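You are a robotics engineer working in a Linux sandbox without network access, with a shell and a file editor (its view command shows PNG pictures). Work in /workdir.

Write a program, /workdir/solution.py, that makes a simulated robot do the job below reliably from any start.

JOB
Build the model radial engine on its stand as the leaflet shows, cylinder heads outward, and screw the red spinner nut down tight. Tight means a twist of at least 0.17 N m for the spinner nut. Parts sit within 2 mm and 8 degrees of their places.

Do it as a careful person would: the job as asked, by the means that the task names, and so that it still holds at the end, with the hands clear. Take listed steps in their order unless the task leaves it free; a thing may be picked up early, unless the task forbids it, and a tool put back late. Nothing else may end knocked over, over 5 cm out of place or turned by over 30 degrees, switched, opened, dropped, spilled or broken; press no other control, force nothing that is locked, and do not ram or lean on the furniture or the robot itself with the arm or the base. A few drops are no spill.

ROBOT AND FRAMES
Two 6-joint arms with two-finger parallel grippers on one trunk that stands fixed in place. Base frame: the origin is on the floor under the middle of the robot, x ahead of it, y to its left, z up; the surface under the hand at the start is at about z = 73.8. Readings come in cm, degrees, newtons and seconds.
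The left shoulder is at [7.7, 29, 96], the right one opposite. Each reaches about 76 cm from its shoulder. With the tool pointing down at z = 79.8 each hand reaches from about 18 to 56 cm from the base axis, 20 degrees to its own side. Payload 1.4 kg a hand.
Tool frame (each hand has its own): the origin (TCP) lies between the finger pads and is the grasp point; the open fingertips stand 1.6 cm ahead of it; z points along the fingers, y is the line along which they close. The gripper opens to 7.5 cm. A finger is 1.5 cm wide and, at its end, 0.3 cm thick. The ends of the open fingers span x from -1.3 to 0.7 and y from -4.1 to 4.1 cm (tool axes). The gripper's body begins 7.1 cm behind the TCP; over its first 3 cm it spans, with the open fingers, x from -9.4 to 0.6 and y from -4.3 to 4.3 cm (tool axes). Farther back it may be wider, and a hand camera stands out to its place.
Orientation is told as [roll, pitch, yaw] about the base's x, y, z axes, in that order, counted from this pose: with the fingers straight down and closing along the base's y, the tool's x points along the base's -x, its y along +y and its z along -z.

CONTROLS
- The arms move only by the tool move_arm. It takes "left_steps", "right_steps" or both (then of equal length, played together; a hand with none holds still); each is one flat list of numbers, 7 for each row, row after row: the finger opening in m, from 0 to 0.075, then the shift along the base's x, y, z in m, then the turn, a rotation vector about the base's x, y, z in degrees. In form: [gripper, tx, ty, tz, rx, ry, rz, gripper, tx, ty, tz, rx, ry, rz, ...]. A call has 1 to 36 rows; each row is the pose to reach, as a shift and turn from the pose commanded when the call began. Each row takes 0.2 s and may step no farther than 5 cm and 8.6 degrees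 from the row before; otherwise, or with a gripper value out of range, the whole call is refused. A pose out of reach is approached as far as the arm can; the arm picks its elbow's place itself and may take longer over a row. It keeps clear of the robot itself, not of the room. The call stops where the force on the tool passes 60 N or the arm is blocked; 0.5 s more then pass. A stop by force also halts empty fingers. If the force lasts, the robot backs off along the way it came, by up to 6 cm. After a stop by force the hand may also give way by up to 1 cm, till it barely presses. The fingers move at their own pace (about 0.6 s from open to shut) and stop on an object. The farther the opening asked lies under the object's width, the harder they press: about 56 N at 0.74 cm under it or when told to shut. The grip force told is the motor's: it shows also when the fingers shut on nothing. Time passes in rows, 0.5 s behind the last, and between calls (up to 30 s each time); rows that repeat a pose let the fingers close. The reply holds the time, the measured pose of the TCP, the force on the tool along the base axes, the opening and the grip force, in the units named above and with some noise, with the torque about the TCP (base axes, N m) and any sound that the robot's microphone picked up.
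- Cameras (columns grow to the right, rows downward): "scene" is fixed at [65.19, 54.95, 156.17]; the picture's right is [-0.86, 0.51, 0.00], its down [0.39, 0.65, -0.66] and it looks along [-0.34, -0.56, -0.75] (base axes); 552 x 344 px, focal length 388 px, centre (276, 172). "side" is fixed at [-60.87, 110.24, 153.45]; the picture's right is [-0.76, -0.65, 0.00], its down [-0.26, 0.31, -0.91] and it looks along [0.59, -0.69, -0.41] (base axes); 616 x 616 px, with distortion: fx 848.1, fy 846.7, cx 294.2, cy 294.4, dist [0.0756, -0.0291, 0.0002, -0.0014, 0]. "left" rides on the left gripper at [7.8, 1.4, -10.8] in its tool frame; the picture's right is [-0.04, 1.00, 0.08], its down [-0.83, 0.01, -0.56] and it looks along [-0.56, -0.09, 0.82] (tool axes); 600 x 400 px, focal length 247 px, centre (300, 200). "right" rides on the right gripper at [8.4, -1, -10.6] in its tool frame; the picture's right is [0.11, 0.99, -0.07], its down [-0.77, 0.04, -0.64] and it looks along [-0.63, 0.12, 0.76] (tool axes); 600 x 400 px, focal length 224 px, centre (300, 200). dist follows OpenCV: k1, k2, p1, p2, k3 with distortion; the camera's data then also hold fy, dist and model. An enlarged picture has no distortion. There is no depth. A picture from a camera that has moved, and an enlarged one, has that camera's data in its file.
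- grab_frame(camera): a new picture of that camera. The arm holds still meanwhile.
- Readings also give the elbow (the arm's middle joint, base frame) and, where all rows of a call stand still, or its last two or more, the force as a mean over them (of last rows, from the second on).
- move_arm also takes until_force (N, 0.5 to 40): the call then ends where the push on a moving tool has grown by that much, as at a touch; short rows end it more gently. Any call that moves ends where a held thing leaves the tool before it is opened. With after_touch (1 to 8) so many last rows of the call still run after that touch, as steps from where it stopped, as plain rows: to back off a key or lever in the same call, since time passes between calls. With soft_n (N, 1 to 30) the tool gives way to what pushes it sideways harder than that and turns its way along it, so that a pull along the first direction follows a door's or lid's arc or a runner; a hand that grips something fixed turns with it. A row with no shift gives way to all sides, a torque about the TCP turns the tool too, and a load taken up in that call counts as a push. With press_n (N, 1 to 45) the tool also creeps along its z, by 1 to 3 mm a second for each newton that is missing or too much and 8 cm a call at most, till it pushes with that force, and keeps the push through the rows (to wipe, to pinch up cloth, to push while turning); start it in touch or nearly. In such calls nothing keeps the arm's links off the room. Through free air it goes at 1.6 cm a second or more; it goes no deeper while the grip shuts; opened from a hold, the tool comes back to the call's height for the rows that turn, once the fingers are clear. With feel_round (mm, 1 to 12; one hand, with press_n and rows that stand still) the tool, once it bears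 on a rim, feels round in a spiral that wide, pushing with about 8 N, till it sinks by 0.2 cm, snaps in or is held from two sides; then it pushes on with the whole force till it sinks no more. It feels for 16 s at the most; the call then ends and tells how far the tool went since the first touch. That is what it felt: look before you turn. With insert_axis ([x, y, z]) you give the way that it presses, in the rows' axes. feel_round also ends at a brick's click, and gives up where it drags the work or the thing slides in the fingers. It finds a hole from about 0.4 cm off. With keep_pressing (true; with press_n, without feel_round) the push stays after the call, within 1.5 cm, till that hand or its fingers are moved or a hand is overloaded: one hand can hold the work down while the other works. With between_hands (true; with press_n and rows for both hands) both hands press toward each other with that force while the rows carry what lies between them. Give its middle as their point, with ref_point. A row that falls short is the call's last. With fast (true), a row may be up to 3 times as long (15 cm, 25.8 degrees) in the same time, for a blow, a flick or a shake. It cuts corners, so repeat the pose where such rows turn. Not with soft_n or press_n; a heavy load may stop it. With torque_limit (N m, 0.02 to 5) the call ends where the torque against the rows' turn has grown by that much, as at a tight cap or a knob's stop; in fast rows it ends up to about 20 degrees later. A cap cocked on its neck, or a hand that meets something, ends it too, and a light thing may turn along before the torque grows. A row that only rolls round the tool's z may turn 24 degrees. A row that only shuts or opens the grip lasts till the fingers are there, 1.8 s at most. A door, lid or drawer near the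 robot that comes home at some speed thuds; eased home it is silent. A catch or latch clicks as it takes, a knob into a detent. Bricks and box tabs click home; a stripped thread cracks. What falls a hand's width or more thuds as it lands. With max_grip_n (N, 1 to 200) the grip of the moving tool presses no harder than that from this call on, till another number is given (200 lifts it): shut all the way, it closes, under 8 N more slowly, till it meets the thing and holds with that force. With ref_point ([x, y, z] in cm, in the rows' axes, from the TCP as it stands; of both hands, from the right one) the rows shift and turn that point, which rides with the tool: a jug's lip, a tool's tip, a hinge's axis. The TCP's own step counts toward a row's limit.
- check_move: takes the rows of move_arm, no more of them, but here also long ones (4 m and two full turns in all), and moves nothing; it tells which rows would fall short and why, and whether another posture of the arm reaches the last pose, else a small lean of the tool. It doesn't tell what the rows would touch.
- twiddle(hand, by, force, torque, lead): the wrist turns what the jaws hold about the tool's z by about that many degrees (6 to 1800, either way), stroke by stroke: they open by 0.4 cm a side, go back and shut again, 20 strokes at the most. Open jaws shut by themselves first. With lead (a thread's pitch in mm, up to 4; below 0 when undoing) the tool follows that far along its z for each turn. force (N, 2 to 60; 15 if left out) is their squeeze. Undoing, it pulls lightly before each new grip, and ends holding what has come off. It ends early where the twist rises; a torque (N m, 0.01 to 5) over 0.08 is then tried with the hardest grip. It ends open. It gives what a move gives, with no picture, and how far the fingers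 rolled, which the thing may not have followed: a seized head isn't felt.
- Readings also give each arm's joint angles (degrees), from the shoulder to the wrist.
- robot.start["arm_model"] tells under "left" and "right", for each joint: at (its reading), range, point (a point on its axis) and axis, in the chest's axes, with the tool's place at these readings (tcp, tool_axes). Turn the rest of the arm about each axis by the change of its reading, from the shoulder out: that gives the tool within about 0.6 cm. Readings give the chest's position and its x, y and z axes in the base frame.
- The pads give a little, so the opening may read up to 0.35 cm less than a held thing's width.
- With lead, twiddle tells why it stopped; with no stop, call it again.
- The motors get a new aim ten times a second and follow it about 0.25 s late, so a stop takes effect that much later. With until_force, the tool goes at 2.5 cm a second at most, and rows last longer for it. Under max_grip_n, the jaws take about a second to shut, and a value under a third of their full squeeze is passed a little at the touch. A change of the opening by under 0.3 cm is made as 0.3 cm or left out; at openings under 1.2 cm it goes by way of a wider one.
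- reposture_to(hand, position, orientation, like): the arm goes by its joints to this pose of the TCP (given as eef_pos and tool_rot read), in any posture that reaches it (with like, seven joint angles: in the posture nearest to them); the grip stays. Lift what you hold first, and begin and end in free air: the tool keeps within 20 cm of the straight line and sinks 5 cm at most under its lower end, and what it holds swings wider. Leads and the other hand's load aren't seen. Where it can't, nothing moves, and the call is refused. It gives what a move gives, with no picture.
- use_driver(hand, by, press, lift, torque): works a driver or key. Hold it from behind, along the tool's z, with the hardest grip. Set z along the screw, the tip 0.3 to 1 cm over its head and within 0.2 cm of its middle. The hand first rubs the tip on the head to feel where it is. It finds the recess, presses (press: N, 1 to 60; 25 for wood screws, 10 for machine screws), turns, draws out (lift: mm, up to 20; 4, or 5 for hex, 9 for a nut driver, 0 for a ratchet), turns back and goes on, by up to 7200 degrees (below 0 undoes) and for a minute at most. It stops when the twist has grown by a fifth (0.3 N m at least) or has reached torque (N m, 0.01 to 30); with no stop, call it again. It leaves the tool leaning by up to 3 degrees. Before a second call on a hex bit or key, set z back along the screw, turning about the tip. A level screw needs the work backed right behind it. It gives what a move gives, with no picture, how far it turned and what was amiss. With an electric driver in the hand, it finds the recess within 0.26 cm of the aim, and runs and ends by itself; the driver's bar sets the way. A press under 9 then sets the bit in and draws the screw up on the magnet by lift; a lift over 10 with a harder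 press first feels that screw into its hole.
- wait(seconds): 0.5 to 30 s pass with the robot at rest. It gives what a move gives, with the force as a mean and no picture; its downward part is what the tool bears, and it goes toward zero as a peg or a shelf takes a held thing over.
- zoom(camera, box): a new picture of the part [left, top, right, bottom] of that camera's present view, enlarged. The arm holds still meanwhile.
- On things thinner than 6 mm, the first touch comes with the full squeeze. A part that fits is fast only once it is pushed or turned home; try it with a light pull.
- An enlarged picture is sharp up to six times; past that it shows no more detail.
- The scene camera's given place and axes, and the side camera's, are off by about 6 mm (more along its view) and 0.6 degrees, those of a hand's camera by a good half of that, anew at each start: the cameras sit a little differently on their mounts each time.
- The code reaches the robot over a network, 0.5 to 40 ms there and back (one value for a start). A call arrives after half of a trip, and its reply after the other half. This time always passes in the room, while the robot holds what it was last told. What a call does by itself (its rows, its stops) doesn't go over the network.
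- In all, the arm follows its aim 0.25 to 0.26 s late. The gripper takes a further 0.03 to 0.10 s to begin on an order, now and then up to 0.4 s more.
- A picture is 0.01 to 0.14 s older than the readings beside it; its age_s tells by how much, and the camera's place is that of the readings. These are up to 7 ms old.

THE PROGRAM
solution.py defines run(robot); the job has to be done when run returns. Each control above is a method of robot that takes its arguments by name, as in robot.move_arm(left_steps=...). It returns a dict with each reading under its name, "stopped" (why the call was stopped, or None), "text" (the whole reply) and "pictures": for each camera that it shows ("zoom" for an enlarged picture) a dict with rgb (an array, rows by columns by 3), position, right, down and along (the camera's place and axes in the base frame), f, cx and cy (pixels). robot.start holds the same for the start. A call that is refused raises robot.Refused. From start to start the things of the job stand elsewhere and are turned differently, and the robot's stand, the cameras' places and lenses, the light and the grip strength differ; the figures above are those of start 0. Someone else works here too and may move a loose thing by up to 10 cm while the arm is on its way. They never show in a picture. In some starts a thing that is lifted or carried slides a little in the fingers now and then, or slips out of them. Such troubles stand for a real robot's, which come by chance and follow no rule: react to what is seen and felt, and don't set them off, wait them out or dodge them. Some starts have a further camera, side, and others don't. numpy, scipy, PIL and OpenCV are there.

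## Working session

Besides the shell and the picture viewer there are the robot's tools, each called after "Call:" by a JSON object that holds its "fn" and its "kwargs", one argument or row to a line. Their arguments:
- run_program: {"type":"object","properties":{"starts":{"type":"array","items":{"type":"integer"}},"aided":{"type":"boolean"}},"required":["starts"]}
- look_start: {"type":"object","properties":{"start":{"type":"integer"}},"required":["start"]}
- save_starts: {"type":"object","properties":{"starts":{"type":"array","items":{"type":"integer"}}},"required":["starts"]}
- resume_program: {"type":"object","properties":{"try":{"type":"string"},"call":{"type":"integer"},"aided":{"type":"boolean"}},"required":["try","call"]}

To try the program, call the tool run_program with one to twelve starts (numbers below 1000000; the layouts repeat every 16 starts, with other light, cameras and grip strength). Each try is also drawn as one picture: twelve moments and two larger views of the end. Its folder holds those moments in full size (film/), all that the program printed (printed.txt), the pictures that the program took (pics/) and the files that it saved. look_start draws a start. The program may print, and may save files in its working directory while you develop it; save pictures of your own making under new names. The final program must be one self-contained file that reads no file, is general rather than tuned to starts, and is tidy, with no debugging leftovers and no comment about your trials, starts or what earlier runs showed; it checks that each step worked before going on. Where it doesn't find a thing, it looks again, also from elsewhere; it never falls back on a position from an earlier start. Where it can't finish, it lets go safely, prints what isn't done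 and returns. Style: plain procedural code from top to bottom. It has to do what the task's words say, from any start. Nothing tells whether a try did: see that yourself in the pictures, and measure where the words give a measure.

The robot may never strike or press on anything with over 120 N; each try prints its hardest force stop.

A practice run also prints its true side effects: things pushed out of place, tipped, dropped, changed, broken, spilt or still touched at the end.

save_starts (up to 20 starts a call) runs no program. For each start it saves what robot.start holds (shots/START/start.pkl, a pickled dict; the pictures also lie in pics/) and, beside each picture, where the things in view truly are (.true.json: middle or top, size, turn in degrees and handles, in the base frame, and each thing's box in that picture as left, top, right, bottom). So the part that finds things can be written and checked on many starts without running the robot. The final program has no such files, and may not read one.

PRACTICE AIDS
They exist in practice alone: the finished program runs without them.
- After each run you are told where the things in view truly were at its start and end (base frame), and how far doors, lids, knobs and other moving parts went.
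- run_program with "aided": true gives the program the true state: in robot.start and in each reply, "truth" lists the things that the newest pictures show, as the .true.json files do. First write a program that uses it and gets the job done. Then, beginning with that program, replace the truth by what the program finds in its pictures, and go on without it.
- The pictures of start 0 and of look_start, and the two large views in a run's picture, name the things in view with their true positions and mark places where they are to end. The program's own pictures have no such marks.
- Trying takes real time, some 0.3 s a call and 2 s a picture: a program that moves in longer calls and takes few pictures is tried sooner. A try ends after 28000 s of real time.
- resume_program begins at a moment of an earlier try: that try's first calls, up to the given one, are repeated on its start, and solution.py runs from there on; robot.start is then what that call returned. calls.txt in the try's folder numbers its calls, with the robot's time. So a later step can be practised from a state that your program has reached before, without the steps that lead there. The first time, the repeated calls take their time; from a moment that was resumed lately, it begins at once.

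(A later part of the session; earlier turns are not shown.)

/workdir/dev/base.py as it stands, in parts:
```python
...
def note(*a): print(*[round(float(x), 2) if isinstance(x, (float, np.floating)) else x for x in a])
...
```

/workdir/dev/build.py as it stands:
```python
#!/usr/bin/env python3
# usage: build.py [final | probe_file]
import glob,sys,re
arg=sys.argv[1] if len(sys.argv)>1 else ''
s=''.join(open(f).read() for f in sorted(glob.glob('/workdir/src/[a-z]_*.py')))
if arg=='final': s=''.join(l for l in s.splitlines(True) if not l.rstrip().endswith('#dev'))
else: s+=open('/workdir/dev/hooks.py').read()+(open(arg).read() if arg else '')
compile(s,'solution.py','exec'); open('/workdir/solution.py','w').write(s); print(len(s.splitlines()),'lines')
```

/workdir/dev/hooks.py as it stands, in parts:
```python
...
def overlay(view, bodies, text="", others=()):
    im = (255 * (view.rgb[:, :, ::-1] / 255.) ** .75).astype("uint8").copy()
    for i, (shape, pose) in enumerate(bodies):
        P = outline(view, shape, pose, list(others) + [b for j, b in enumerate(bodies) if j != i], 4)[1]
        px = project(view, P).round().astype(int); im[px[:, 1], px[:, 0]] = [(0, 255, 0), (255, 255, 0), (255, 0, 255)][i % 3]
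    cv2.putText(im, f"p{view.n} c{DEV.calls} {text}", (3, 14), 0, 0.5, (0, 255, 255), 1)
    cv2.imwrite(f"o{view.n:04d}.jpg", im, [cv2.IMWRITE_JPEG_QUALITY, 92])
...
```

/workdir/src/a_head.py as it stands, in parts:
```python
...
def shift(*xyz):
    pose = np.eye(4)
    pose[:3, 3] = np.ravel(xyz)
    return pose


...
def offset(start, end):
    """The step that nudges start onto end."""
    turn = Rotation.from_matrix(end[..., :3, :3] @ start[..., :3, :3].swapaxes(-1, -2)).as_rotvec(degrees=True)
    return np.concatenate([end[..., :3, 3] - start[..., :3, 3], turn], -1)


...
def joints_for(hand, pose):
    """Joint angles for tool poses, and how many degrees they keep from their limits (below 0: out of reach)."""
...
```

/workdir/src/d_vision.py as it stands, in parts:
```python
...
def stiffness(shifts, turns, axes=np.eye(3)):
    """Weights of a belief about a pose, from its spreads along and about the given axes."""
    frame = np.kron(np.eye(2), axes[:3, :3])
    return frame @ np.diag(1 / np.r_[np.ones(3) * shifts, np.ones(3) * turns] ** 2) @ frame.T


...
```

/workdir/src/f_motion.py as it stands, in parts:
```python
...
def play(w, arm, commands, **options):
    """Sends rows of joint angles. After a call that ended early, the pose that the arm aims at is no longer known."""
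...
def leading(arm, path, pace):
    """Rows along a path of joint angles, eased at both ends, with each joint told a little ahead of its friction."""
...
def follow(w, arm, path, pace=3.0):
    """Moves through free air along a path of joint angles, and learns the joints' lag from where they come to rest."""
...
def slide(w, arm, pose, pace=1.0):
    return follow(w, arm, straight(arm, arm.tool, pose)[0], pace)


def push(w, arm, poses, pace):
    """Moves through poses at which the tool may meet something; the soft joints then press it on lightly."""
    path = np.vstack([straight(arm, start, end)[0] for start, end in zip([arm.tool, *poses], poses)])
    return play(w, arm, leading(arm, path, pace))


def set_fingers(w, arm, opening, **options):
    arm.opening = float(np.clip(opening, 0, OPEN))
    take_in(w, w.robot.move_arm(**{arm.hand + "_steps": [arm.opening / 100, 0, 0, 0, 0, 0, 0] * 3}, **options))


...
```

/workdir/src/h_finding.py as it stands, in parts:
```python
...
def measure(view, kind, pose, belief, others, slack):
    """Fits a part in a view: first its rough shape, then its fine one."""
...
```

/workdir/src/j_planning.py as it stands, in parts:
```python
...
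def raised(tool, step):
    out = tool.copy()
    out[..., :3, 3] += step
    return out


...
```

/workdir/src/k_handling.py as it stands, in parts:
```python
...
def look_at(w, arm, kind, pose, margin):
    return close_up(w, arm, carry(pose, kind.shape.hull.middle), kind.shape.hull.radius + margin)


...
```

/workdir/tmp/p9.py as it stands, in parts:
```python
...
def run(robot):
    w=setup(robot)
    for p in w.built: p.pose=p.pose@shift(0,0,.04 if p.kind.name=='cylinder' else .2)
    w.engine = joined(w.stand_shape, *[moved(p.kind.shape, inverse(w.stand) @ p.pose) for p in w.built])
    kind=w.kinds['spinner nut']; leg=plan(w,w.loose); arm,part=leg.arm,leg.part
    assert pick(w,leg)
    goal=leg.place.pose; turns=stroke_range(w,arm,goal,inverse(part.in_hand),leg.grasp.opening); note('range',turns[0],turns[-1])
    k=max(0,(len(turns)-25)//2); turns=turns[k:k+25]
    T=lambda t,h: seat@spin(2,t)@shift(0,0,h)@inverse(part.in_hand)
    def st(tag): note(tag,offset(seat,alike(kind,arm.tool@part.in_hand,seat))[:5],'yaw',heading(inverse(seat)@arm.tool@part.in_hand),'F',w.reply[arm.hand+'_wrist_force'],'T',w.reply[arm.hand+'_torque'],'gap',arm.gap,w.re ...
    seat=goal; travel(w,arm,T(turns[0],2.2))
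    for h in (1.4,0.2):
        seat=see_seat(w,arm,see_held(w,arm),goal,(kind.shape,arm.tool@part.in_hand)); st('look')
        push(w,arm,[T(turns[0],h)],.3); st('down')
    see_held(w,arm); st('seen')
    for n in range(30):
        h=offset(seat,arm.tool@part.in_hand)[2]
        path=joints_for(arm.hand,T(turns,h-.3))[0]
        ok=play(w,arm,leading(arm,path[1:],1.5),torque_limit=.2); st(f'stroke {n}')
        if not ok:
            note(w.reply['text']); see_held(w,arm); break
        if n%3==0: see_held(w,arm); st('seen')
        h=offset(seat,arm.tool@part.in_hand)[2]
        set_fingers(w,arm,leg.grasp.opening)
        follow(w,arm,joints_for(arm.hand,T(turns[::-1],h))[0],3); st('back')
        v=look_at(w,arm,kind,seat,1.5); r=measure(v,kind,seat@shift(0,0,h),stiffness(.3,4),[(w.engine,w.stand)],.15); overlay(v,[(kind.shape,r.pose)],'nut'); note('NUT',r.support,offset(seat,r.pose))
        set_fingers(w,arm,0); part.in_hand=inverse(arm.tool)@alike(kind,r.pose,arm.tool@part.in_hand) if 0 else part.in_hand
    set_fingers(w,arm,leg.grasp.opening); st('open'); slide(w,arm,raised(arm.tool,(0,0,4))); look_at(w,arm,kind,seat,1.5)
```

```bash
cd /workdir; cut -c1-220 runs/020_start0/log.txt | head -120
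```

```text
[1058s c659 p0] /workdir/runs/019_start0/w659.pkl 0.04
[1058s c659 p0] plan spinner nut 2 [('r', 0.6, 22), ('r', 1.4, 22)]
[1061s c661 p0] STOPPED None [('left hand out of reach, approached as far as the arm can', 'row 6 (row 6: joint 4 at its end (1 is at the shoulder); short by 1.0 cm and 2.0 degrees)')]
[1063s c664 p1] lying spinner nut 0.88 0.89 [-0.1   0.25 -0.13  0.98  0.76 -0.  ] lean 1.24 z -0.13
[1065s c666 p1] at [-0.02  0.05 -0.01  0.03 -0.21  0.07]
[1066s c667 p1] shut 2.32 2.46 [-0.21  0.13 -0.03  0.05  0.17  0.13]
[1068s c669 p2] held [0.89 0.89 0.89 0.89] 168 [-0.08  0.    0.01 -0.14 -0.91  0.05] gap 2.32
[1068s c669 p2] range 180 55
[1073s c671 p3] held [0.85] 170 [ 0.01  0.01 -0.01 -0.27  0.28  0.11] gap 2.32
[1074s c672 p4] engine 0.77 2670 [-0.12  0.16  0.01  0.43 -0.35  0.07]
[1074s c672 p4] look [ 0.03 -0.18  2.12 -0.9   0.64] yaw 179.96 F [-10.5, -5.7, -3.9] T [0.11, -0.04, 0.02] gap 2.32 55.7
[1078s c673 p4] down [ 0.04 -0.05  1.   -0.38  0.18] yaw 179.93 F [5.6, 2.0, 0.5] T [-0.03, 0.0, 0.01] gap 2.32 55.8
[1078s c674 p5] held [0.86] 170 [ 0.01 -0.   -0.01 -0.01 -0.09  0.  ] gap 2.32
[1079s c675 p6] engine 0.78 2700 [-0.01  0.14  0.05  0.46 -0.48 -0.04]
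[1079s c675 p6] look [-0.03 -0.05  0.97 -0.32  0.32] yaw -179.95 F [5.6, 2.0, 0.5] T [-0.03, 0.0, 0.01] gap 2.32 55.8
[1089s c676 p6] down [-0.05  0.03  0.67  0.19  0.08] yaw -179.87 F [7.8, 4.5, 4.9] T [-0.15, 0.11, 0.01] gap 2.32 56.0
[1089s c677 p7] held [0.86] 170 [ 0.01 -0.   -0.    0.12 -0.2  -0.05] gap 2.32
[1089s c677 p7] seen [-0.04  0.03  0.67  0.41 -0.02] yaw -179.87 F [7.8, 4.5, 4.9] T [-0.15, 0.11, 0.01] gap 2.32 56.0
[1127s c679 p7] stroke 0 [ 0.11 -0.02  0.67 -0.21 -0.18] yaw 60.55 F [-1.7, -2.5, 0.7] T [0.06, -0.02, 0.08] gap 2.32 55.9
[1127s c680 p8] held [0.82] 170 [-0.    0.   -0.01 -0.16 -0.78  0.07] gap 2.32
[1127s c680 p8] seen [ 0.11 -0.01  0.68 -0.35 -0.97] yaw 60.55 F [-1.7, -2.5, 0.7] T [0.06, -0.02, 0.08] gap 2.32 55.9
[1132s c683 p8] back [-0.07 -0.05  0.61 -0.2   0.39] yaw 179.99 F [-6.2, -2.7, -1.4] T [-0.02, -0.03, -0.09] gap 3.53 0.0
[1132s c684 p9] NUT 0.86 [ 0.04 -0.    0.64  0.49  0.75 -0.59]
[1175s c687 p9] stroke 1 [ 0.08  0.01  0.61 -0.02 -0.24] yaw 60.65 F [-3.1, -2.4, 0.6] T [0.09, 0.04, 0.06] gap 2.35 55.8
[1179s c690 p9] back [ 0.02 -0.04  0.53  0.11  0.04] yaw -179.86 F [-5.4, -3.4, -1.4] T [-0.03, -0.1, -0.03] gap 3.53 0.1
[1180s c691 p10] NUT 0.87 [ 0.06 -0.02  0.6   0.42  0.56 -3.33]
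[1226s c694 p10] stroke 2 [ 0.08 -0.04  0.52 -0.27  0.09] yaw 60.43 F [-2.9, -4.1, 0.2] T [0.11, 0.0, 0.07] gap 2.32 56.1
[1232s c697 p10] back [ 0.   -0.03  0.47 -0.16  0.01] yaw 179.63 F [-1.0, -0.9, 0.6] T [-0.07, 0.04, -0.02] gap 3.53 0.2
[1232s c698 p11] NUT 0.85 [ 0.07 -0.01  0.61  0.68  0.4  -1.37]
[1285s c701 p11] stroke 3 [ 0.05 -0.05  0.43 -0.03 -0.02] yaw 60.72 F [-3.4, -3.6, -0.4] T [0.03, 0.02, 0.07] gap 2.3 56.1
[1286s c702 p12] held [0.83] 168 [-0.06  0.   -0.15 -0.21 -1.51  0.09] gap 2.3
[1286s c702 p12] seen [ 0.05 -0.05  0.6  -0.4  -1.5 ] yaw 60.72 F [-3.4, -3.6, -0.4] T [0.03, 0.02, 0.07] gap 2.3 56.1
[1292s c705 p12] back [-0.05 -0.06  0.65 -0.04 -0.24] yaw 179.89 F [-6.1, -2.4, -1.1] T [-0.01, -0.05, -0.05] gap 3.5 0.1
[1292s c706 p13] NUT 0.85 [ 0.07 -0.    0.57  0.26  0.17 -1.6 ]
[1341s c709 p13] stroke 4 [ 0.09 -0.06  0.65 -0.15 -0.08] yaw 60.32 F [-0.2, -0.1, 0.0] T [-0.04, 0.0, 0.06] gap 2.35 55.6
[1346s c712 p13] back [ 0.07  0.06  0.57 -0.16  0.04] yaw -179.9 F [-3.5, -1.1, -1.3] T [-0.03, -0.04, -0.04] gap 3.53 0.0
[1346s c713 p14] NUT 0.86 [ 0.05 -0.01  0.52 -0.15  0.29  1.57]
[1389s c716 p14] stroke 5 [ 0.11 -0.03  0.54 -0.03 -0.24] yaw 60.67 F [-2.5, -3.4, 0.7] T [0.07, 0.03, 0.05] gap 2.32 55.9
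[1397s c719 p14] back [-0.07 -0.    0.49 -0.08  0.24] yaw -179.83 F [-11.2, -6.1, -3.4] T [0.05, -0.08, -0.07] gap 3.53 0.0
[1397s c720 p15] NUT 0.85 [ 0.05  0.04  0.47  0.34  0.13 -0.42]
[1441s c723 p15] stroke 6 [ 0.02 -0.02  0.49  0.06 -0.29] yaw 60.51 F [-3.9, -4.3, 0.6] T [0.06, 0.07, 0.06] gap 2.3 55.9
[1442s c724 p16] held [0.85] 161 [-0.01 -0.   -0.01  0.09 -0.67 -0.03] gap 2.3
[1442s c724 p16] seen [ 0.02 -0.02  0.5  -0.29 -0.87] yaw 60.5 F [-3.9, -4.3, 0.6] T [0.06, 0.07, 0.06] gap 2.3 55.9
[1447s c727 p16] back [ 0.04  0.11  0.52  0.15 -0.38] yaw -179.85 F [-0.9, -1.0, -0.3] T [0.01, -0.04, -0.08] gap 3.61 0.0
[1447s c728 p17] NUT 0.86 [ 0.08 -0.01  0.44  0.13 -0.09 -1.01]
[1495s c731 p17] stroke 7 [ 0.1  -0.2   0.54 -0.09 -0.19] yaw 60.28 F [-3.6, -3.3, 0.5] T [-0.02, -0.01, 0.06] gap 2.3 56.2
[1500s c734 p17] back [-0.01 -0.08  0.6  -0.07 -0.02] yaw 179.79 F [-3.8, -2.1, -0.5] T [0.02, -0.06, -0.06] gap 3.61 0.1
[1501s c735 p18] NUT 0.84 [ 0.06 -0.02  0.43  0.04  0.28 -0.88]
[1544s c738 p18] stroke 8 [0.09 0.01 0.55 0.04 0.08] yaw 60.39 F [-5.5, -4.4, 0.0] T [0.08, -0.05, 0.06] gap 2.32 55.9
[1549s c741 p18] back [-0.1  -0.01  0.6  -0.09  0.17] yaw 179.96 F [-2.2, -1.1, -0.4] T [-0.04, -0.02, -0.05] gap 3.53 0.1
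[1550s c742 p19] NUT 0.87 [ 0.04 -0.03  0.4  -0.35  0.11 -1.04]
[1590s c745 p19] stroke 9 [ 0.08 -0.01  0.58  0.04 -0.14] yaw 60.51 F [-3.0, -4.0, 1.4] T [0.03, -0.01, 0.06] gap 2.3 55.7
[1591s c746 p20] held [0.85] 168 [ 0.09 -0.    0.14  0.09 -0.04 -0.03] gap 2.3
[1591s c746 p20] seen [ 0.03  0.01  0.42 -0.06 -0.14] yaw 60.51 F [-3.0, -4.0, 1.4] T [0.03, -0.01, 0.06] gap 2.3 55.7
[1596s c749 p20] back [ 0.05 -0.02  0.39  0.04  0.19] yaw -179.7 F [-6.0, -3.9, -2.0] T [-0.01, -0.05, -0.02] gap 3.58 0.0
[1596s c750 p21] NUT 0.84 [ 0.07 -0.04  0.37 -0.23  0.32 -0.23]
[1641s c753 p21] stroke 10 [ 0.06 -0.08  0.36 -0.15 -0.1 ] yaw 60.38 F [-4.8, -4.2, -0.4] T [-0.01, 0.0, 0.08] gap 2.3 56.0
[1649s c756 p21] back [ 0.1   0.1   0.39  0.29 -0.19] yaw 179.65 F [-4.1, -1.0, -2.1] T [-0.03, -0.09, 0.0] gap 3.61 0.1
[1649s c757 p22] NUT 0.86 [ 0.06 -0.06  0.39  0.9   1.21  0.07]
[1698s c760 p22] stroke 11 [ 0.12 -0.24  0.35 -0.32 -0.02] yaw 60.32 F [-5.0, -4.8, -0.1] T [0.0, 0.01, 0.08] gap 2.35 56.4
[1706s c763 p22] back [-0.02  0.01  0.32 -0.03 -0.02] yaw 179.92 F [-1.4, -1.1, -0.3] T [0.03, 0.02, -0.01] gap 3.53 0.1
[1707s c764 p23] NUT 0.87 [ 0.03 -0.06  0.35  0.49  1.84  0.86]
[1758s c767 p23] stroke 12 [ 0.08 -0.04  0.28 -0.07 -0.14] yaw 60.61 F [-1.9, -2.2, -0.2] T [0.07, -0.03, 0.12] gap 2.27 55.9
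[1759s c768 p24] held [0.85] 167 [ 0.05  0.   -0.06 -0.27 -0.85  0.1 ] gap 2.27
[1759s c768 p24] seen [ 0.02 -0.01  0.32 -0.13 -1.04] yaw 60.61 F [-1.9, -2.2, -0.2] T [0.07, -0.03, 0.12] gap 2.27 55.9
[1766s c771 p24] back [-0.1  -0.08  0.21  0.    0.22] yaw 179.97 F [-5.2, -3.3, -0.9] T [0.02, -0.09, -0.05] gap 3.58 0.0
[1767s c772 p25] NUT 0.88 [ 0.04 -0.04  0.27  0.6   0.85 -0.94]
[1822s c775 p25] stroke 13 [ 0.02 -0.01  0.2   0.16 -0.18] yaw 60.49 F [-3.3, -2.9, 1.2] T [0.08, 0.0, 0.05] gap 2.27 55.9
[1829s c778 p25] back [ 0.01 -0.04  0.23 -0.09  0.12] yaw -179.96 F [-2.2, -1.2, -0.5] T [0.0, -0.06, -0.03] gap 3.58 0.1
[1829s c779 p26] NUT 0.88 [ 0.06 -0.02  0.3   0.69  0.9  -0.61]
[1882s c782 p26] stroke 14 [ 0.02 -0.01  0.21 -0.06  0.03] yaw 60.51 F [-5.5, -4.6, -0.4] T [0.09, -0.01, 0.07] gap 2.32 55.5
[1888s c785 p26] back [-0.   -0.01  0.23 -0.09  0.03] yaw -179.79 F [-10.8, -6.2, -3.0] T [0.01, -0.1, -0.08] gap 3.53 0.1
[1888s c786 p27] NUT 0.88 [ 0.06 -0.05  0.21  0.22  0.78 -0.44]
[1940s c789 p27] stroke 15 [ 0.06 -0.01  0.25 -0.27 -0.2 ] yaw 60.38 F [-3.1, -3.7, -0.4] T [0.06, 0.0, 0.07] gap 2.27 55.9
[1940s c790 p28] held [0.86] 170 [ 0.04 -0.   -0.02  0.04 -1.06 -0.  ] gap 2.27
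[1940s c790 p28] seen [ 0.02  0.    0.26 -0.72 -1.16] yaw 60.38 F [-3.1, -3.7, -0.4] T [0.06, 0.0, 0.07] gap 2.27 55.9
[1949s c793 p28] back [ 0.07 -0.    0.25 -0.02  0.13] yaw -179.98 F [-5.8, -2.3, -1.2] T [-0.03, -0.04, -0.02] gap 3.58 0.0
[1949s c794 p29] NUT 0.89 [ 0.07 -0.05  0.2   0.44  0.74  0.16]
[1994s c797 p29] stroke 16 [ 0.01 -0.08  0.09 -0.14 -0.33] yaw 60.54 F [-3.5, -3.5, 0.2] T [0.03, 0.03, 0.09] gap 2.27 55.4
[2000s c800 p29] back [ 0.11  0.05  0.16  0.24 -0.61] yaw -179.94 F [-5.1, -2.2, -1.7] T [0.04, -0.06, -0.05] gap 3.58 0.0
[2000s c801 p30] NUT 0.89 [ 0.06 -0.02  0.16  0.67  0.74  1.98]
[2045s c804 p30] stroke 17 [ 0.11 -0.14  0.12 -0.32 -0.24] yaw 60.79 F [-3.4, -3.5, -0.8] T [-0.01, -0.03, 0.04] gap 2.35 56.5
[2056s c807 p30] back [ 0.12  0.01  0.19 -0.1  -0.16] yaw 179.92 F [0.5, 1.1, -0.1] T [-0.04, -0.01, -0.05] gap 3.53 0.2
[2056s c808 p31] NUT 0.89 [ 0.05 -0.03  0.16  0.85  0.67 -0.4 ]
[2103s c811 p31] stroke 18 [-0.   -0.14  0.14 -0.4  -0.21] yaw 60.47 F [-5.2, -3.9, 0.6] T [-0.03, -0.01, 0.05] gap 2.24 55.7
[2104s c812 p32] held [0.86] 166 [ 0.07  0.02 -0.01 -0.97 -0.59  0.3 ] gap 2.24
[2104s c812 p32] seen [-0.06 -0.1   0.13  0.31 -1.15] yaw 60.46 F [-5.2, -3.9, 0.6] T [-0.03, -0.01, 0.05] gap 2.24 55.7
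[2115s c815 p32] back [-0.05  0.12 -0.06  0.03  0.41] yaw 179.95 F [-6.2, -3.0, -1.7] T [0.02, -0.07, -0.05] gap 3.56 0.1
[2115s c816 p33] NUT 0.89 [ 0.06 -0.02  0.1   0.48  0.43 -0.91]
[2179s c819 p33] stroke 19 [ 0.1   0.09  0.01  0.21 -0.44] yaw 60.61 F [5.0, 2.8, 3.9] T [0.02, 0.11, 0.1] gap 2.3 56.3
[2185s c822 p33] back [-0.03 -0.02  0.09  0.07 -0.16] yaw 179.86 F [-4.6, -3.1, -1.3] T [0.0, -0.07, -0.04] gap 3.58 0.0
[2186s c823 p34] NUT 0.89 [ 0.08 -0.01  0.09  1.27 -0.01  0.87]
[2242s c826 p34] stroke 20 [ 0.06 -0.08  0.09 -0.28 -0.11] yaw 60.37 F [4.5, 3.8, 3.2] T [-0.04, 0.11, 0.03] gap 2.35 55.8
[2252s c829 p34] back [-0.07  0.06 -0.18  0.04  0.14] yaw -179.74 F [-0.6, 0.2, -0.3] T [-0.02, -0.07, -0.04] gap 3.53 0.1
[2252s c830 p35] NUT 0.88 [ 0.01 -0.05  0.09  1.15  1.17  1.15]
[2309s c832 p35] STOPPED stopped in row 17 (right hand): the torque grew by the amount asked; the commanded pose is now the measured one []
[2309s c832 p35] stroke 21 [-0.03  0.25  0.06 -0.18 -0.03] yaw 105.28 F [6.7, 5.0, 3.4] T [-0.03, 0.11, -0.03] gap 2.27 55.7
[2309s c832 p35] t: 1204.0
left_eef_pos: [26.77, 46.08, 101.97]
left_tool_rot: [-1.2, 2.1, 21.4]
left_wrist_force: [0.0, -0.5, 0.0]
left_torque: [-0.02, -0.02, -0.01]
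left_finger_gap: 3.7
left_grip_force: 0.1
left_joint angles: [-35.7, 10.0, 0.0, 85.1, 87.3, 89.4, -14.3]
left_elbow: [11.3, 33.8, 121.98]
right_eef_pos: [47.32, -0.88, 89.4]
right_tool_rot: [0.9, -14.7, 19.2]
right_wrist_force: [6.7, 5.0, 3.4]
right_torque: [-0.03, 0.11, -0.03]
right_finger_gap: 2.27
right_grip_force: 55.7
right_joint angles: [34.9, 54.8, 0.0, 43.1, 67.6, 93.0, 15.2]
right_elbow: [25.29, -16.49, 111.21]
right joints allow a turn about the tool's z of: [100.0, -140.0]
chest position: [0.01, -0.01, 96.0]
chest axes: [[1.0, 0.0, 0.0], [0.0, 1.0, 0.0], [0.0, 0.0, 1.0]]
stopped in row 17 (right hand): the torque grew by the amount asked; the commanded pose is now the measured one
[2310s c833 p36] held [0.85] 181 [ 0.03 -0.02 -0.07  1.02 -1.22 -0.26] gap 2.27
[2315s c834 p36] open [-0.09  0.24  0.1  -0.79 -1.58] yaw 105.17 F [1.1, 0.9, 0.5] T [-0.03, -0.02, 0.02] gap 3.56 0.1
```

```bash
cd /workdir && python3 - <<'E'
s=open('tmp/p9.py').read(); a=s.index('    for n in range(30):')
s=s[:a]+'''    def regrip(frm,h,grip):
        set_fingers(w,arm,leg.grasp.opening)
        follow(w,arm,joints_for(arm.hand,T(np.linspace(frm,turns[0],25),h))[0],3); st('back')
        v=look_at(w,arm,kind,seat,1.5); r=measure(v,kind,seat@shift(0,0,h),stiffness((.06,.06,.3),2),[(w.engine,w.stand)],.15); overlay(v,[(kind.shape,r.pose)],'nut'); note('NUT',r.support,offset(seat,r.pose),w.reply['t'])
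        set_fingers(w,arm,0,max_grip_n=grip); return offset(seat,r.pose)[2]
    h=.67
    for n in range(21):
        ok=play(w,arm,leading(arm,joints_for(arm.hand,T(turns,h-.2))[0][1:],3)); st(f'stroke {n}')
        h=regrip(turns[-1],h,12 if n<20 else 200)
    for rep in range(2):
        t=turns[0]
        while t>turns[-1]:
            t-=4 if w.reply[arm.hand+'_torque'][2]>.14 or rep else 8
            push(w,arm,[T(t,h-.05)],3); st(f'step {t}')
        h=regrip(t,h,200)
    set_fingers(w,arm,leg.grasp.opening); st('open'); slide(w,arm,raised(arm.tool,(0,0,4))); look_at(w,arm,kind,seat,1.5)
'''
open('tmp/p10.py','w').write(s)
E
python3 dev/build.py tmp/p10.py
```

```text
1665 lines
```

Call:
{"fn": "resume_program", "kwargs": {
  "try": "019_start0",
  "call": 659,
  "aided": true
}}

```text
start 0: the program ran to its end; ended at 1255 s after 231 calls; force stops 0; side effects: none; picture: runs/021_start0/film.png
truly, at the start (base frame, cm): engine stand middle [47.3, -0.6, 77.5], turned -83.0 degrees; model crankshaft middle [45.9, 31.8, 79.3], turned -119.0 degrees; finned cylinder middle [41.4, -35.3, 76.1], turned 159.0 degrees; finned cylinder middle [54.9, -18.3, 76.1], turned -152.0 degrees; finned cylinder middle [43.2, -16.3, 76.1], turned 165.0 degrees; finned cylinder middle [31.5, 25.2, 76.1], turned -41.0 degrees; finned cylinder middle [30.2, -1.3, 76.1], turned -71.0 degrees; finned cylinder middle [49.7, 23.4, 76.1], turned 39.0 degrees; finned cylinder middle [38.6, 34.5, 76.1], turned -8.0 degrees; finned cylinder middle [50.1, -33.8, 76.1], turned 26.0 degrees; finned cylinder middle [56.1, 22.3, 76.1], turned -132.0 degrees; ignition ring middle [61.1, -29.2, 75.2], turned 143.0 degrees; large brass gear middle [49.3, -44.3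, 74.9], turned 165.0 degrees; gear cover middle [25.4, 11.7, 75.2], turned 156.0 degrees; small steel gear middle [44.2, -24.0, 75.2], turned 95.0 degrees; nose case middle [34.9, -35.7, 75.4], turned 102.0 degrees
truly, at the end (base frame, cm): engine stand middle [46.2, -0.9, 77.5], turned -120.0 degrees; model crankshaft middle [46.3, -0.9, 83.8], turned 151.0 degrees; finned cylinder middle [41.9, 4.2, 78.9], turned 130.0 degrees; finned cylinder middle [40.4, -4.3, 78.9], turned -150.0 degrees; finned cylinder middle [44.0, -7.2, 78.9], turned -110.0 degrees; finned cylinder middle [48.6, -7.2, 78.9], turned -70.0 degrees; finned cylinder middle [46.1, 5.8, 78.9], turned 90.0 degrees; finned cylinder middle [39.6, 0.2, 78.9], turned 170.0 degrees; finned cylinder middle [52.8, 0.4, 78.9], turned 11.0 degrees; finned cylinder middle [52.1, -4.2, 78.9], turned -30.0 degrees; finned cylinder middle [50.5, 4.3, 78.9], turned 51.0 degrees; ignition ring middle [46.3, -1.0, 80.8], turned 143.0 degrees; large brass gear middle [46.3, -0.9, 81.0], turned -131.0 degrees; gear cover middle [46.3, -0.9, 82.2], turned -156.0 degrees; small steel gear middle [46.2, -0.9, 83.4], turned 122.0 degrees; nose case middle [46.3, -0.9, 84.6], turned 171.0 degrees
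```

```bash
cd /workdir; grep -E "stroke|NUT" runs/021_start0/log.txt | awk 'NR%6<2' | cut -c1-150; grep -E "step|SOUND|STOP" runs/021_start0/log.txt | sed -E 's/ c[0-9]+ p[0-9]+//; s/ +/ /g' | cut -c1-150
```

```text
[  74s c679 p7] stroke 0 [ 0.13 -0.03  0.7  -0.08 -0.34] yaw 60.07 F [-4.7, -4.6, -1.3] T [0.06, -0.06, 0.06] gap 2.32 56.0
[ 164s c697 p10] NUT 0.85 [ 0.07  0.07  0.6   0.52  0.67 -0.31] 871.6
[ 202s c700 p10] stroke 3 [ 0.06 -0.08  0.67  0.03 -0.06] yaw 60.47 F [-5.1, -4.0, -0.2] T [0.03, 0.01, 0.06] gap 2.38 14.4
[ 298s c718 p13] NUT 0.86 [ 0.07  0.05  0.51  0.48  0.3  -1.61] 920.0
[ 338s c721 p13] stroke 6 [0.03 0.12 0.44 0.21 0.08] yaw 60.31 F [-9.1, -8.1, 0.1] T [0.14, -0.04, 0.1] gap 2.35 13.6
[ 438s c739 p16] NUT 0.85 [ 0.08  0.04  0.45  0.03  0.43 -0.02] 968.8
[ 481s c742 p16] stroke 9 [ 0.13  0.01  0.46  0.11 -0.09] yaw 60.7 F [-5.5, -4.2, 0.5] T [0.04, -0.08, 0.11] gap 2.35 15.0
[ 580s c760 p19] NUT 0.84 [0.07 0.   0.36 0.31 0.63 0.26] 1017.8
[ 649s c763 p19] stroke 12 [0.14 0.05 0.01 0.33 0.13] yaw 60.34 F [-4.5, -4.6, -0.7] T [0.09, -0.06, 0.12] gap 2.35 14.8
[ 751s c781 p22] NUT 0.88 [0.08 0.02 0.25 0.19 1.45 0.39] 1066.4
[ 792s c784 p22] stroke 15 [ 0.13  0.    0.26 -0.3  -0.12] yaw 60.36 F [-5.8, -5.3, 1.1] T [0.02, -0.09, 0.1] gap 2.32 13.5
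[ 900s c802 p25] NUT 0.88 [0.07 0.04 0.15 0.5  0.75 0.18] 1114.8
[ 946s c805 p25] stroke 18 [ 0.01  0.05  0.27  0.29 -0.18] yaw 60.47 F [-4.8, -4.1, -0.1] T [0.03, -0.01, 0.04] gap 2.32 15.8
[1059s c823 p28] NUT 0.89 [ 0.07  0.04  0.05  0.62  0.3  -0.04] 1163.2
[1236s c851 p29] NUT 0.88 [0.11 0.03 0.04 0.53 0.43 0.2 ] 1202.3
[ 4s] STOPPED None [('left hand out of reach, approached as far as the arm can', 'row 6 (row 6: joint 4 at its end (1 is at the shoulder); short by 1.
[1073s] step 172 [-0.06 0.13 0.2 0.5 0.12] yaw 172.1 F [5.9, 3.2, 1.8] T [-0.03, 0.1, 0.06] gap 2.24 55.4
[1080s] step 164 [-0.06 0.14 0.19 0.52 -0.03] yaw 164.14 F [5.1, 2.3, 2.3] T [-0.01, 0.13, 0.07] gap 2.24 55.6
[1087s] step 156 [-0.03 0.16 0.21 0.39 -0.28] yaw 156.31 F [4.4, 2.9, 2.3] T [-0.01, 0.05, 0.07] gap 2.24 56.1
[1094s] step 148 [ 0.02 0.17 0.2 0.37 -0.2 ] yaw 148.41 F [5.5, 2.6, 2.9] T [0.03, 0.09, 0.04] gap 2.24 55.5
[1102s] step 140 [ 0.05 0.17 0.21 0.3 -0.24] yaw 140.35 F [5.0, 1.4, 1.5] T [-0.01, 0.13, 0.09] gap 2.24 56.1
[1110s] step 132 [ 0.07 0.17 0.2 0.32 -0.15] yaw 132.45 F [5.3, 2.4, 1.3] T [0.0, 0.1, 0.12] gap 2.24 56.0
[1117s] step 124 [ 0.09 0.15 0.19 0.37 -0.31] yaw 124.68 F [3.6, 1.2, 1.4] T [-0.03, 0.14, 0.18] gap 2.24 55.7
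[1123s] step 120 [ 0.05 0.12 0.19 0.2 -0.35] yaw 121.1 F [0.4, -0.1, 2.2] T [0.06, 0.08, 0.19] gap 2.24 56.2
[1131s] step 116 [ 0.08 0.15 0.19 0.22 -0.29] yaw 117.3 F [-4.2, -3.3, 0.4] T [0.09, 0.01, 0.18] gap 2.24 55.8
[1139s] step 112 [ 0.1 0.17 0.21 -0.04 -0.27] yaw 113.29 F [-2.7, -3.1, -0.4] T [0.1, -0.02, 0.2] gap 2.24 56.5
[1147s] step 108 [ 0.09 0.16 0.18 0.09 -0.37] yaw 109.09 F [-0.7, -0.9, 1.0] T [0.07, 0.0, 0.2] gap 2.24 56.0
[1155s] step 104 [ 0.15 0.19 0.24 -0.1 -0.3 ] yaw 107.12 F [1.1, -0.5, 1.2] T [0.04, 0.06, 0.51] gap 2.27 56.1
[1163s] step 100 [ 0.15 0.18 0.2 -0.22 -0.58] yaw 103.23 F [0.4, -1.2, 0.0] T [0.07, -0.01, 0.51] gap 2.27 55.7
[1170s] step 96 [ 0.15 0.18 0.22 -0.43 -0.53] yaw 99.13 F [-4.0, -4.1, 0.4] T [0.13, -0.02, 0.57] gap 2.27 55.7
[1178s] step 92 [ 0.17 0.09 0.21 -0.57 -0.33] yaw 95.48 F [-4.6, -4.5, 0.0] T [0.08, -0.06, 0.55] gap 2.27 56.0
[1184s] step 88 [ 0.07 0.12 0.22 -0.84 -0.34] yaw 91.76 F [-3.4, -5.5, 0.0] T [0.06, -0.01, 0.66] gap 2.3 55.7
[1191s] step 84 [ 0.09 0.09 0.2 -0.56 -0.17] yaw 88.1 F [-2.3, -3.1, -0.5] T [0.07, -0.07, 0.72] gap 2.3 56.1
[1198s] step 80 [ 0.08 0.09 0.2 -0.6 -0.03] yaw 83.82 F [-4.0, -4.9, 0.8] T [0.12, -0.08, 0.61] gap 2.32 55.8
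[1204s] step 76 [-0. 0.12 0.21 -0.52 -0. ] yaw 79.13 F [-2.6, -3.9, 0.0] T [0.1, -0.03, 0.55] gap 2.35 55.9
[1210s] step 72 [ 0.01 0.12 0.18 -0.5 0.14] yaw 74.31 F [-7.1, -6.5, -0.5] T [0.09, -0.04, 0.43] gap 2.32 56.2
[1217s] step 68 [ 0.03 0.13 0.22 -0.37 -0.03] yaw 70.15 F [-2.1, -3.1, 1.4] T [0.09, -0.03, 0.36] gap 2.3 55.8
[1223s] step 64 [ 0. 0.13 0.18 -0.31 0.24] yaw 66.17 F [-5.3, -4.1, -0.3] T [0.11, -0.04, 0.38] gap 2.27 55.7
[1229s] step 60 [-0.01 0.13 0.16 -0.13 0.47] yaw 62.39 F [-8.6, -7.0, -0.5] T [0.13, -0.07, 0.51] gap 2.24 56.0
[1250s] step 176 [-0.11 0.09 0. -0.04 -0.32] yaw 178.6 F [7.1, 2.1, 0.1] T [0.0, 0.11, 0.54] gap 2.3 55.8
[1260s] step 172 [-0.06 0.06 0.01 0.26 -0.51] yaw 175.16 F [10.7, 4.3, 1.6] T [-0.03, 0.14, 0.67] gap 2.32 56.3
[1270s] step 168 [-0.09 0.09 0.02 0.18 -0.72] yaw 170.82 F [9.5, 4.1, 1.3] T [-0.1, 0.17, 0.58] gap 2.32 56.0
[1280s] step 164 [-0. 0.09 -0.01 0.06 -0.35] yaw 166.56 F [6.8, 2.2, 1.8] T [-0.03, 0.12, 0.43] gap 2.32 56.3
[1291s] step 160 [ 0.01 0.18 0.01 0.07 -0.16] yaw 162.13 F [6.2, 2.6, 1.8] T [-0.04, 0.15, 0.36] gap 2.3 55.5
[1302s] step 156 [ 0.08 0.23 -0.01 0.2 0.02] yaw 158.1 F [6.2, 2.3, 1.5] T [-0.04, 0.13, 0.29] gap 2.3 55.9
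[1313s] step 152 [ 0.11 0.26 -0.01 0.35 -0.59] yaw 154.47 F [6.0, 3.6, 1.9] T [-0.03, 0.1, 0.43] gap 2.27 56.6
[1323s] step 148 [ 0.13 0.25 -0.01 0.14 -0.66] yaw 151.0 F [1.2, 0.5, 0.2] T [-0.02, 0.1, 0.45] gap 2.24 56.1
[1333s] step 144 [ 0.19 0.28 -0.01 0.33 -0.61] yaw 147.05 F [5.0, 2.4, 1.5] T [0.0, 0.15, 0.47] gap 2.24 56.6
[1343s] step 140 [ 0.18 0.33 0.01 0.39 -0.6 ] yaw 143.46 F [5.6, 2.1, 0.6] T [-0.07, 0.13, 0.49] gap 2.24 56.3
[1354s] step 136 [ 0.21 0.42 0.07 0.44 -0.81] yaw 139.29 F [5.0, 2.7, -0.4] T [0.03, 0.16, 0.59] gap 2.27 56.5
[1363s] step 132 [ 0.24 0.42 0.03 0.42 -0.71] yaw 136.21 F [4.4, 1.8, -0.2] T [0.0, 0.16, 0.67] gap 2.27 55.9
[1373s] step 128 [ 0.26 0.47 0.03 0.47 -1.18] yaw 132.18 F [4.2, 2.2, 0.8] T [-0.06, 0.19, 0.72] gap 2.3 56.3
[1383s] step 124 [ 0.28 0.39 0.03 0.39 -1.03] yaw 128.21 F [1.2, -0.2, -0.2] T [-0.03, 0.09, 0.69] gap 2.32 56.6
[1392s] step 120 [ 0.35 0.38 0.05 0.52 -0.95] yaw 122.47 F [1.4, -0.1, -0.5] T [0.03, 0.02, 0.35] gap 2.3 56.1
[1401s] step 116 [ 0.38 0.41 0.06 0.62 -0.95] yaw 118.6 F [2.4, 0.1, 0.7] T [0.02, 0.06, 0.46] gap 2.27 55.9
[1407s] step 112 [ 0.4 0.45 0.11 0.51 -1.14] yaw 115.73 F [1.0, -0.6, -2.2] T [0.04, -0.03, 0.61] gap 2.3 56.1
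[1413s] step 108 [ 0.38 0.35 0.11 0.04 -0.99] yaw 110.88 F [-3.3, -4.1, -0.1] T [0.04, -0.01, 0.54] gap 2.3 55.7
[1420s] step 104 [ 0.36 0.3 0.1 -0.16 -1.17] yaw 107.77 F [1.8, -0.5, 0.8] T [0.0, -0.02, 0.62] gap 2.3 55.8
[1425s] step 100 [ 0.42 0.24 0.1 -0.71 -0.91] yaw 104.4 F [-3.5, -4.1, 1.0] T [-0.01, -0.01, 0.69] gap 2.3 56.3
[1432s] step 96 [ 0.36 0.13 0.06 -0.78 -0.92] yaw 100.98 F [3.7, 1.5, 0.9] T [0.05, 0.0, 0.77] gap 2.35 55.6
[1440s] step 92 [ 0.28 -0.03 0.12 -1.06 -0.4 ] yaw 96.29 F [1.1, -1.7, 0.0] T [-0.02, 0.02, 0.77] gap 2.35 55.9
[1448s] step 88 [ 0.15 -0.06 0.08 -1.25 -0.37] yaw 92.91 F [-0.3, -3.7, 0.0] T [0.04, -0.03, 0.85] gap 2.35 55.8
[1456s] step 84 [ 0.12 -0.11 0.09 -1.13 -0.09] yaw 88.24 F [-3.4, -4.9, -0.3] T [0.05, -0.01, 0.76] gap 2.35 56.1
[1464s] step 80 [ 0.07 -0.13 0.09 -1.4 0.09] yaw 85.22 F [-2.4, -4.2, -1.2] T [0.06, -0.05, 0.88] gap 2.35 56.1
[1473s] step 76 [-0.1 -0.22 0.07 -1.48 0.31] yaw 80.27 F [-4.0, -5.4, 0.3] T [0.1, 0.01, 0.67] gap 2.35 56.2
[1482s] step 72 [-0.11 -0.21 0.08 -1.58 0.74] yaw 77.19 F [-3.3, -3.2, -0.3] T [0.1, 0.01, 0.84] gap 2.35 56.0
[1491s] step 68 [-0.23 -0.24 0.06 -1.63 0.8 ] yaw 72.54 F [-5.3, -4.9, -0.4] T [0.09, 0.02, 0.76] gap 2.35 56.3
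[1500s] step 64 [-0.36 -0.26 0.08 -1.72 1.11] yaw 68.35 F [0.9, 0.3, 1.0] T [0.03, 0.04, 0.74] gap 2.35 55.6
[1508s] step 60 [-0.37 -0.27 0.03 -1.39 1.18] yaw 64.48 F [-4.8, -5.1, 0.3] T [0.08, -0.02, 0.72] gap 2.35 55.4
```

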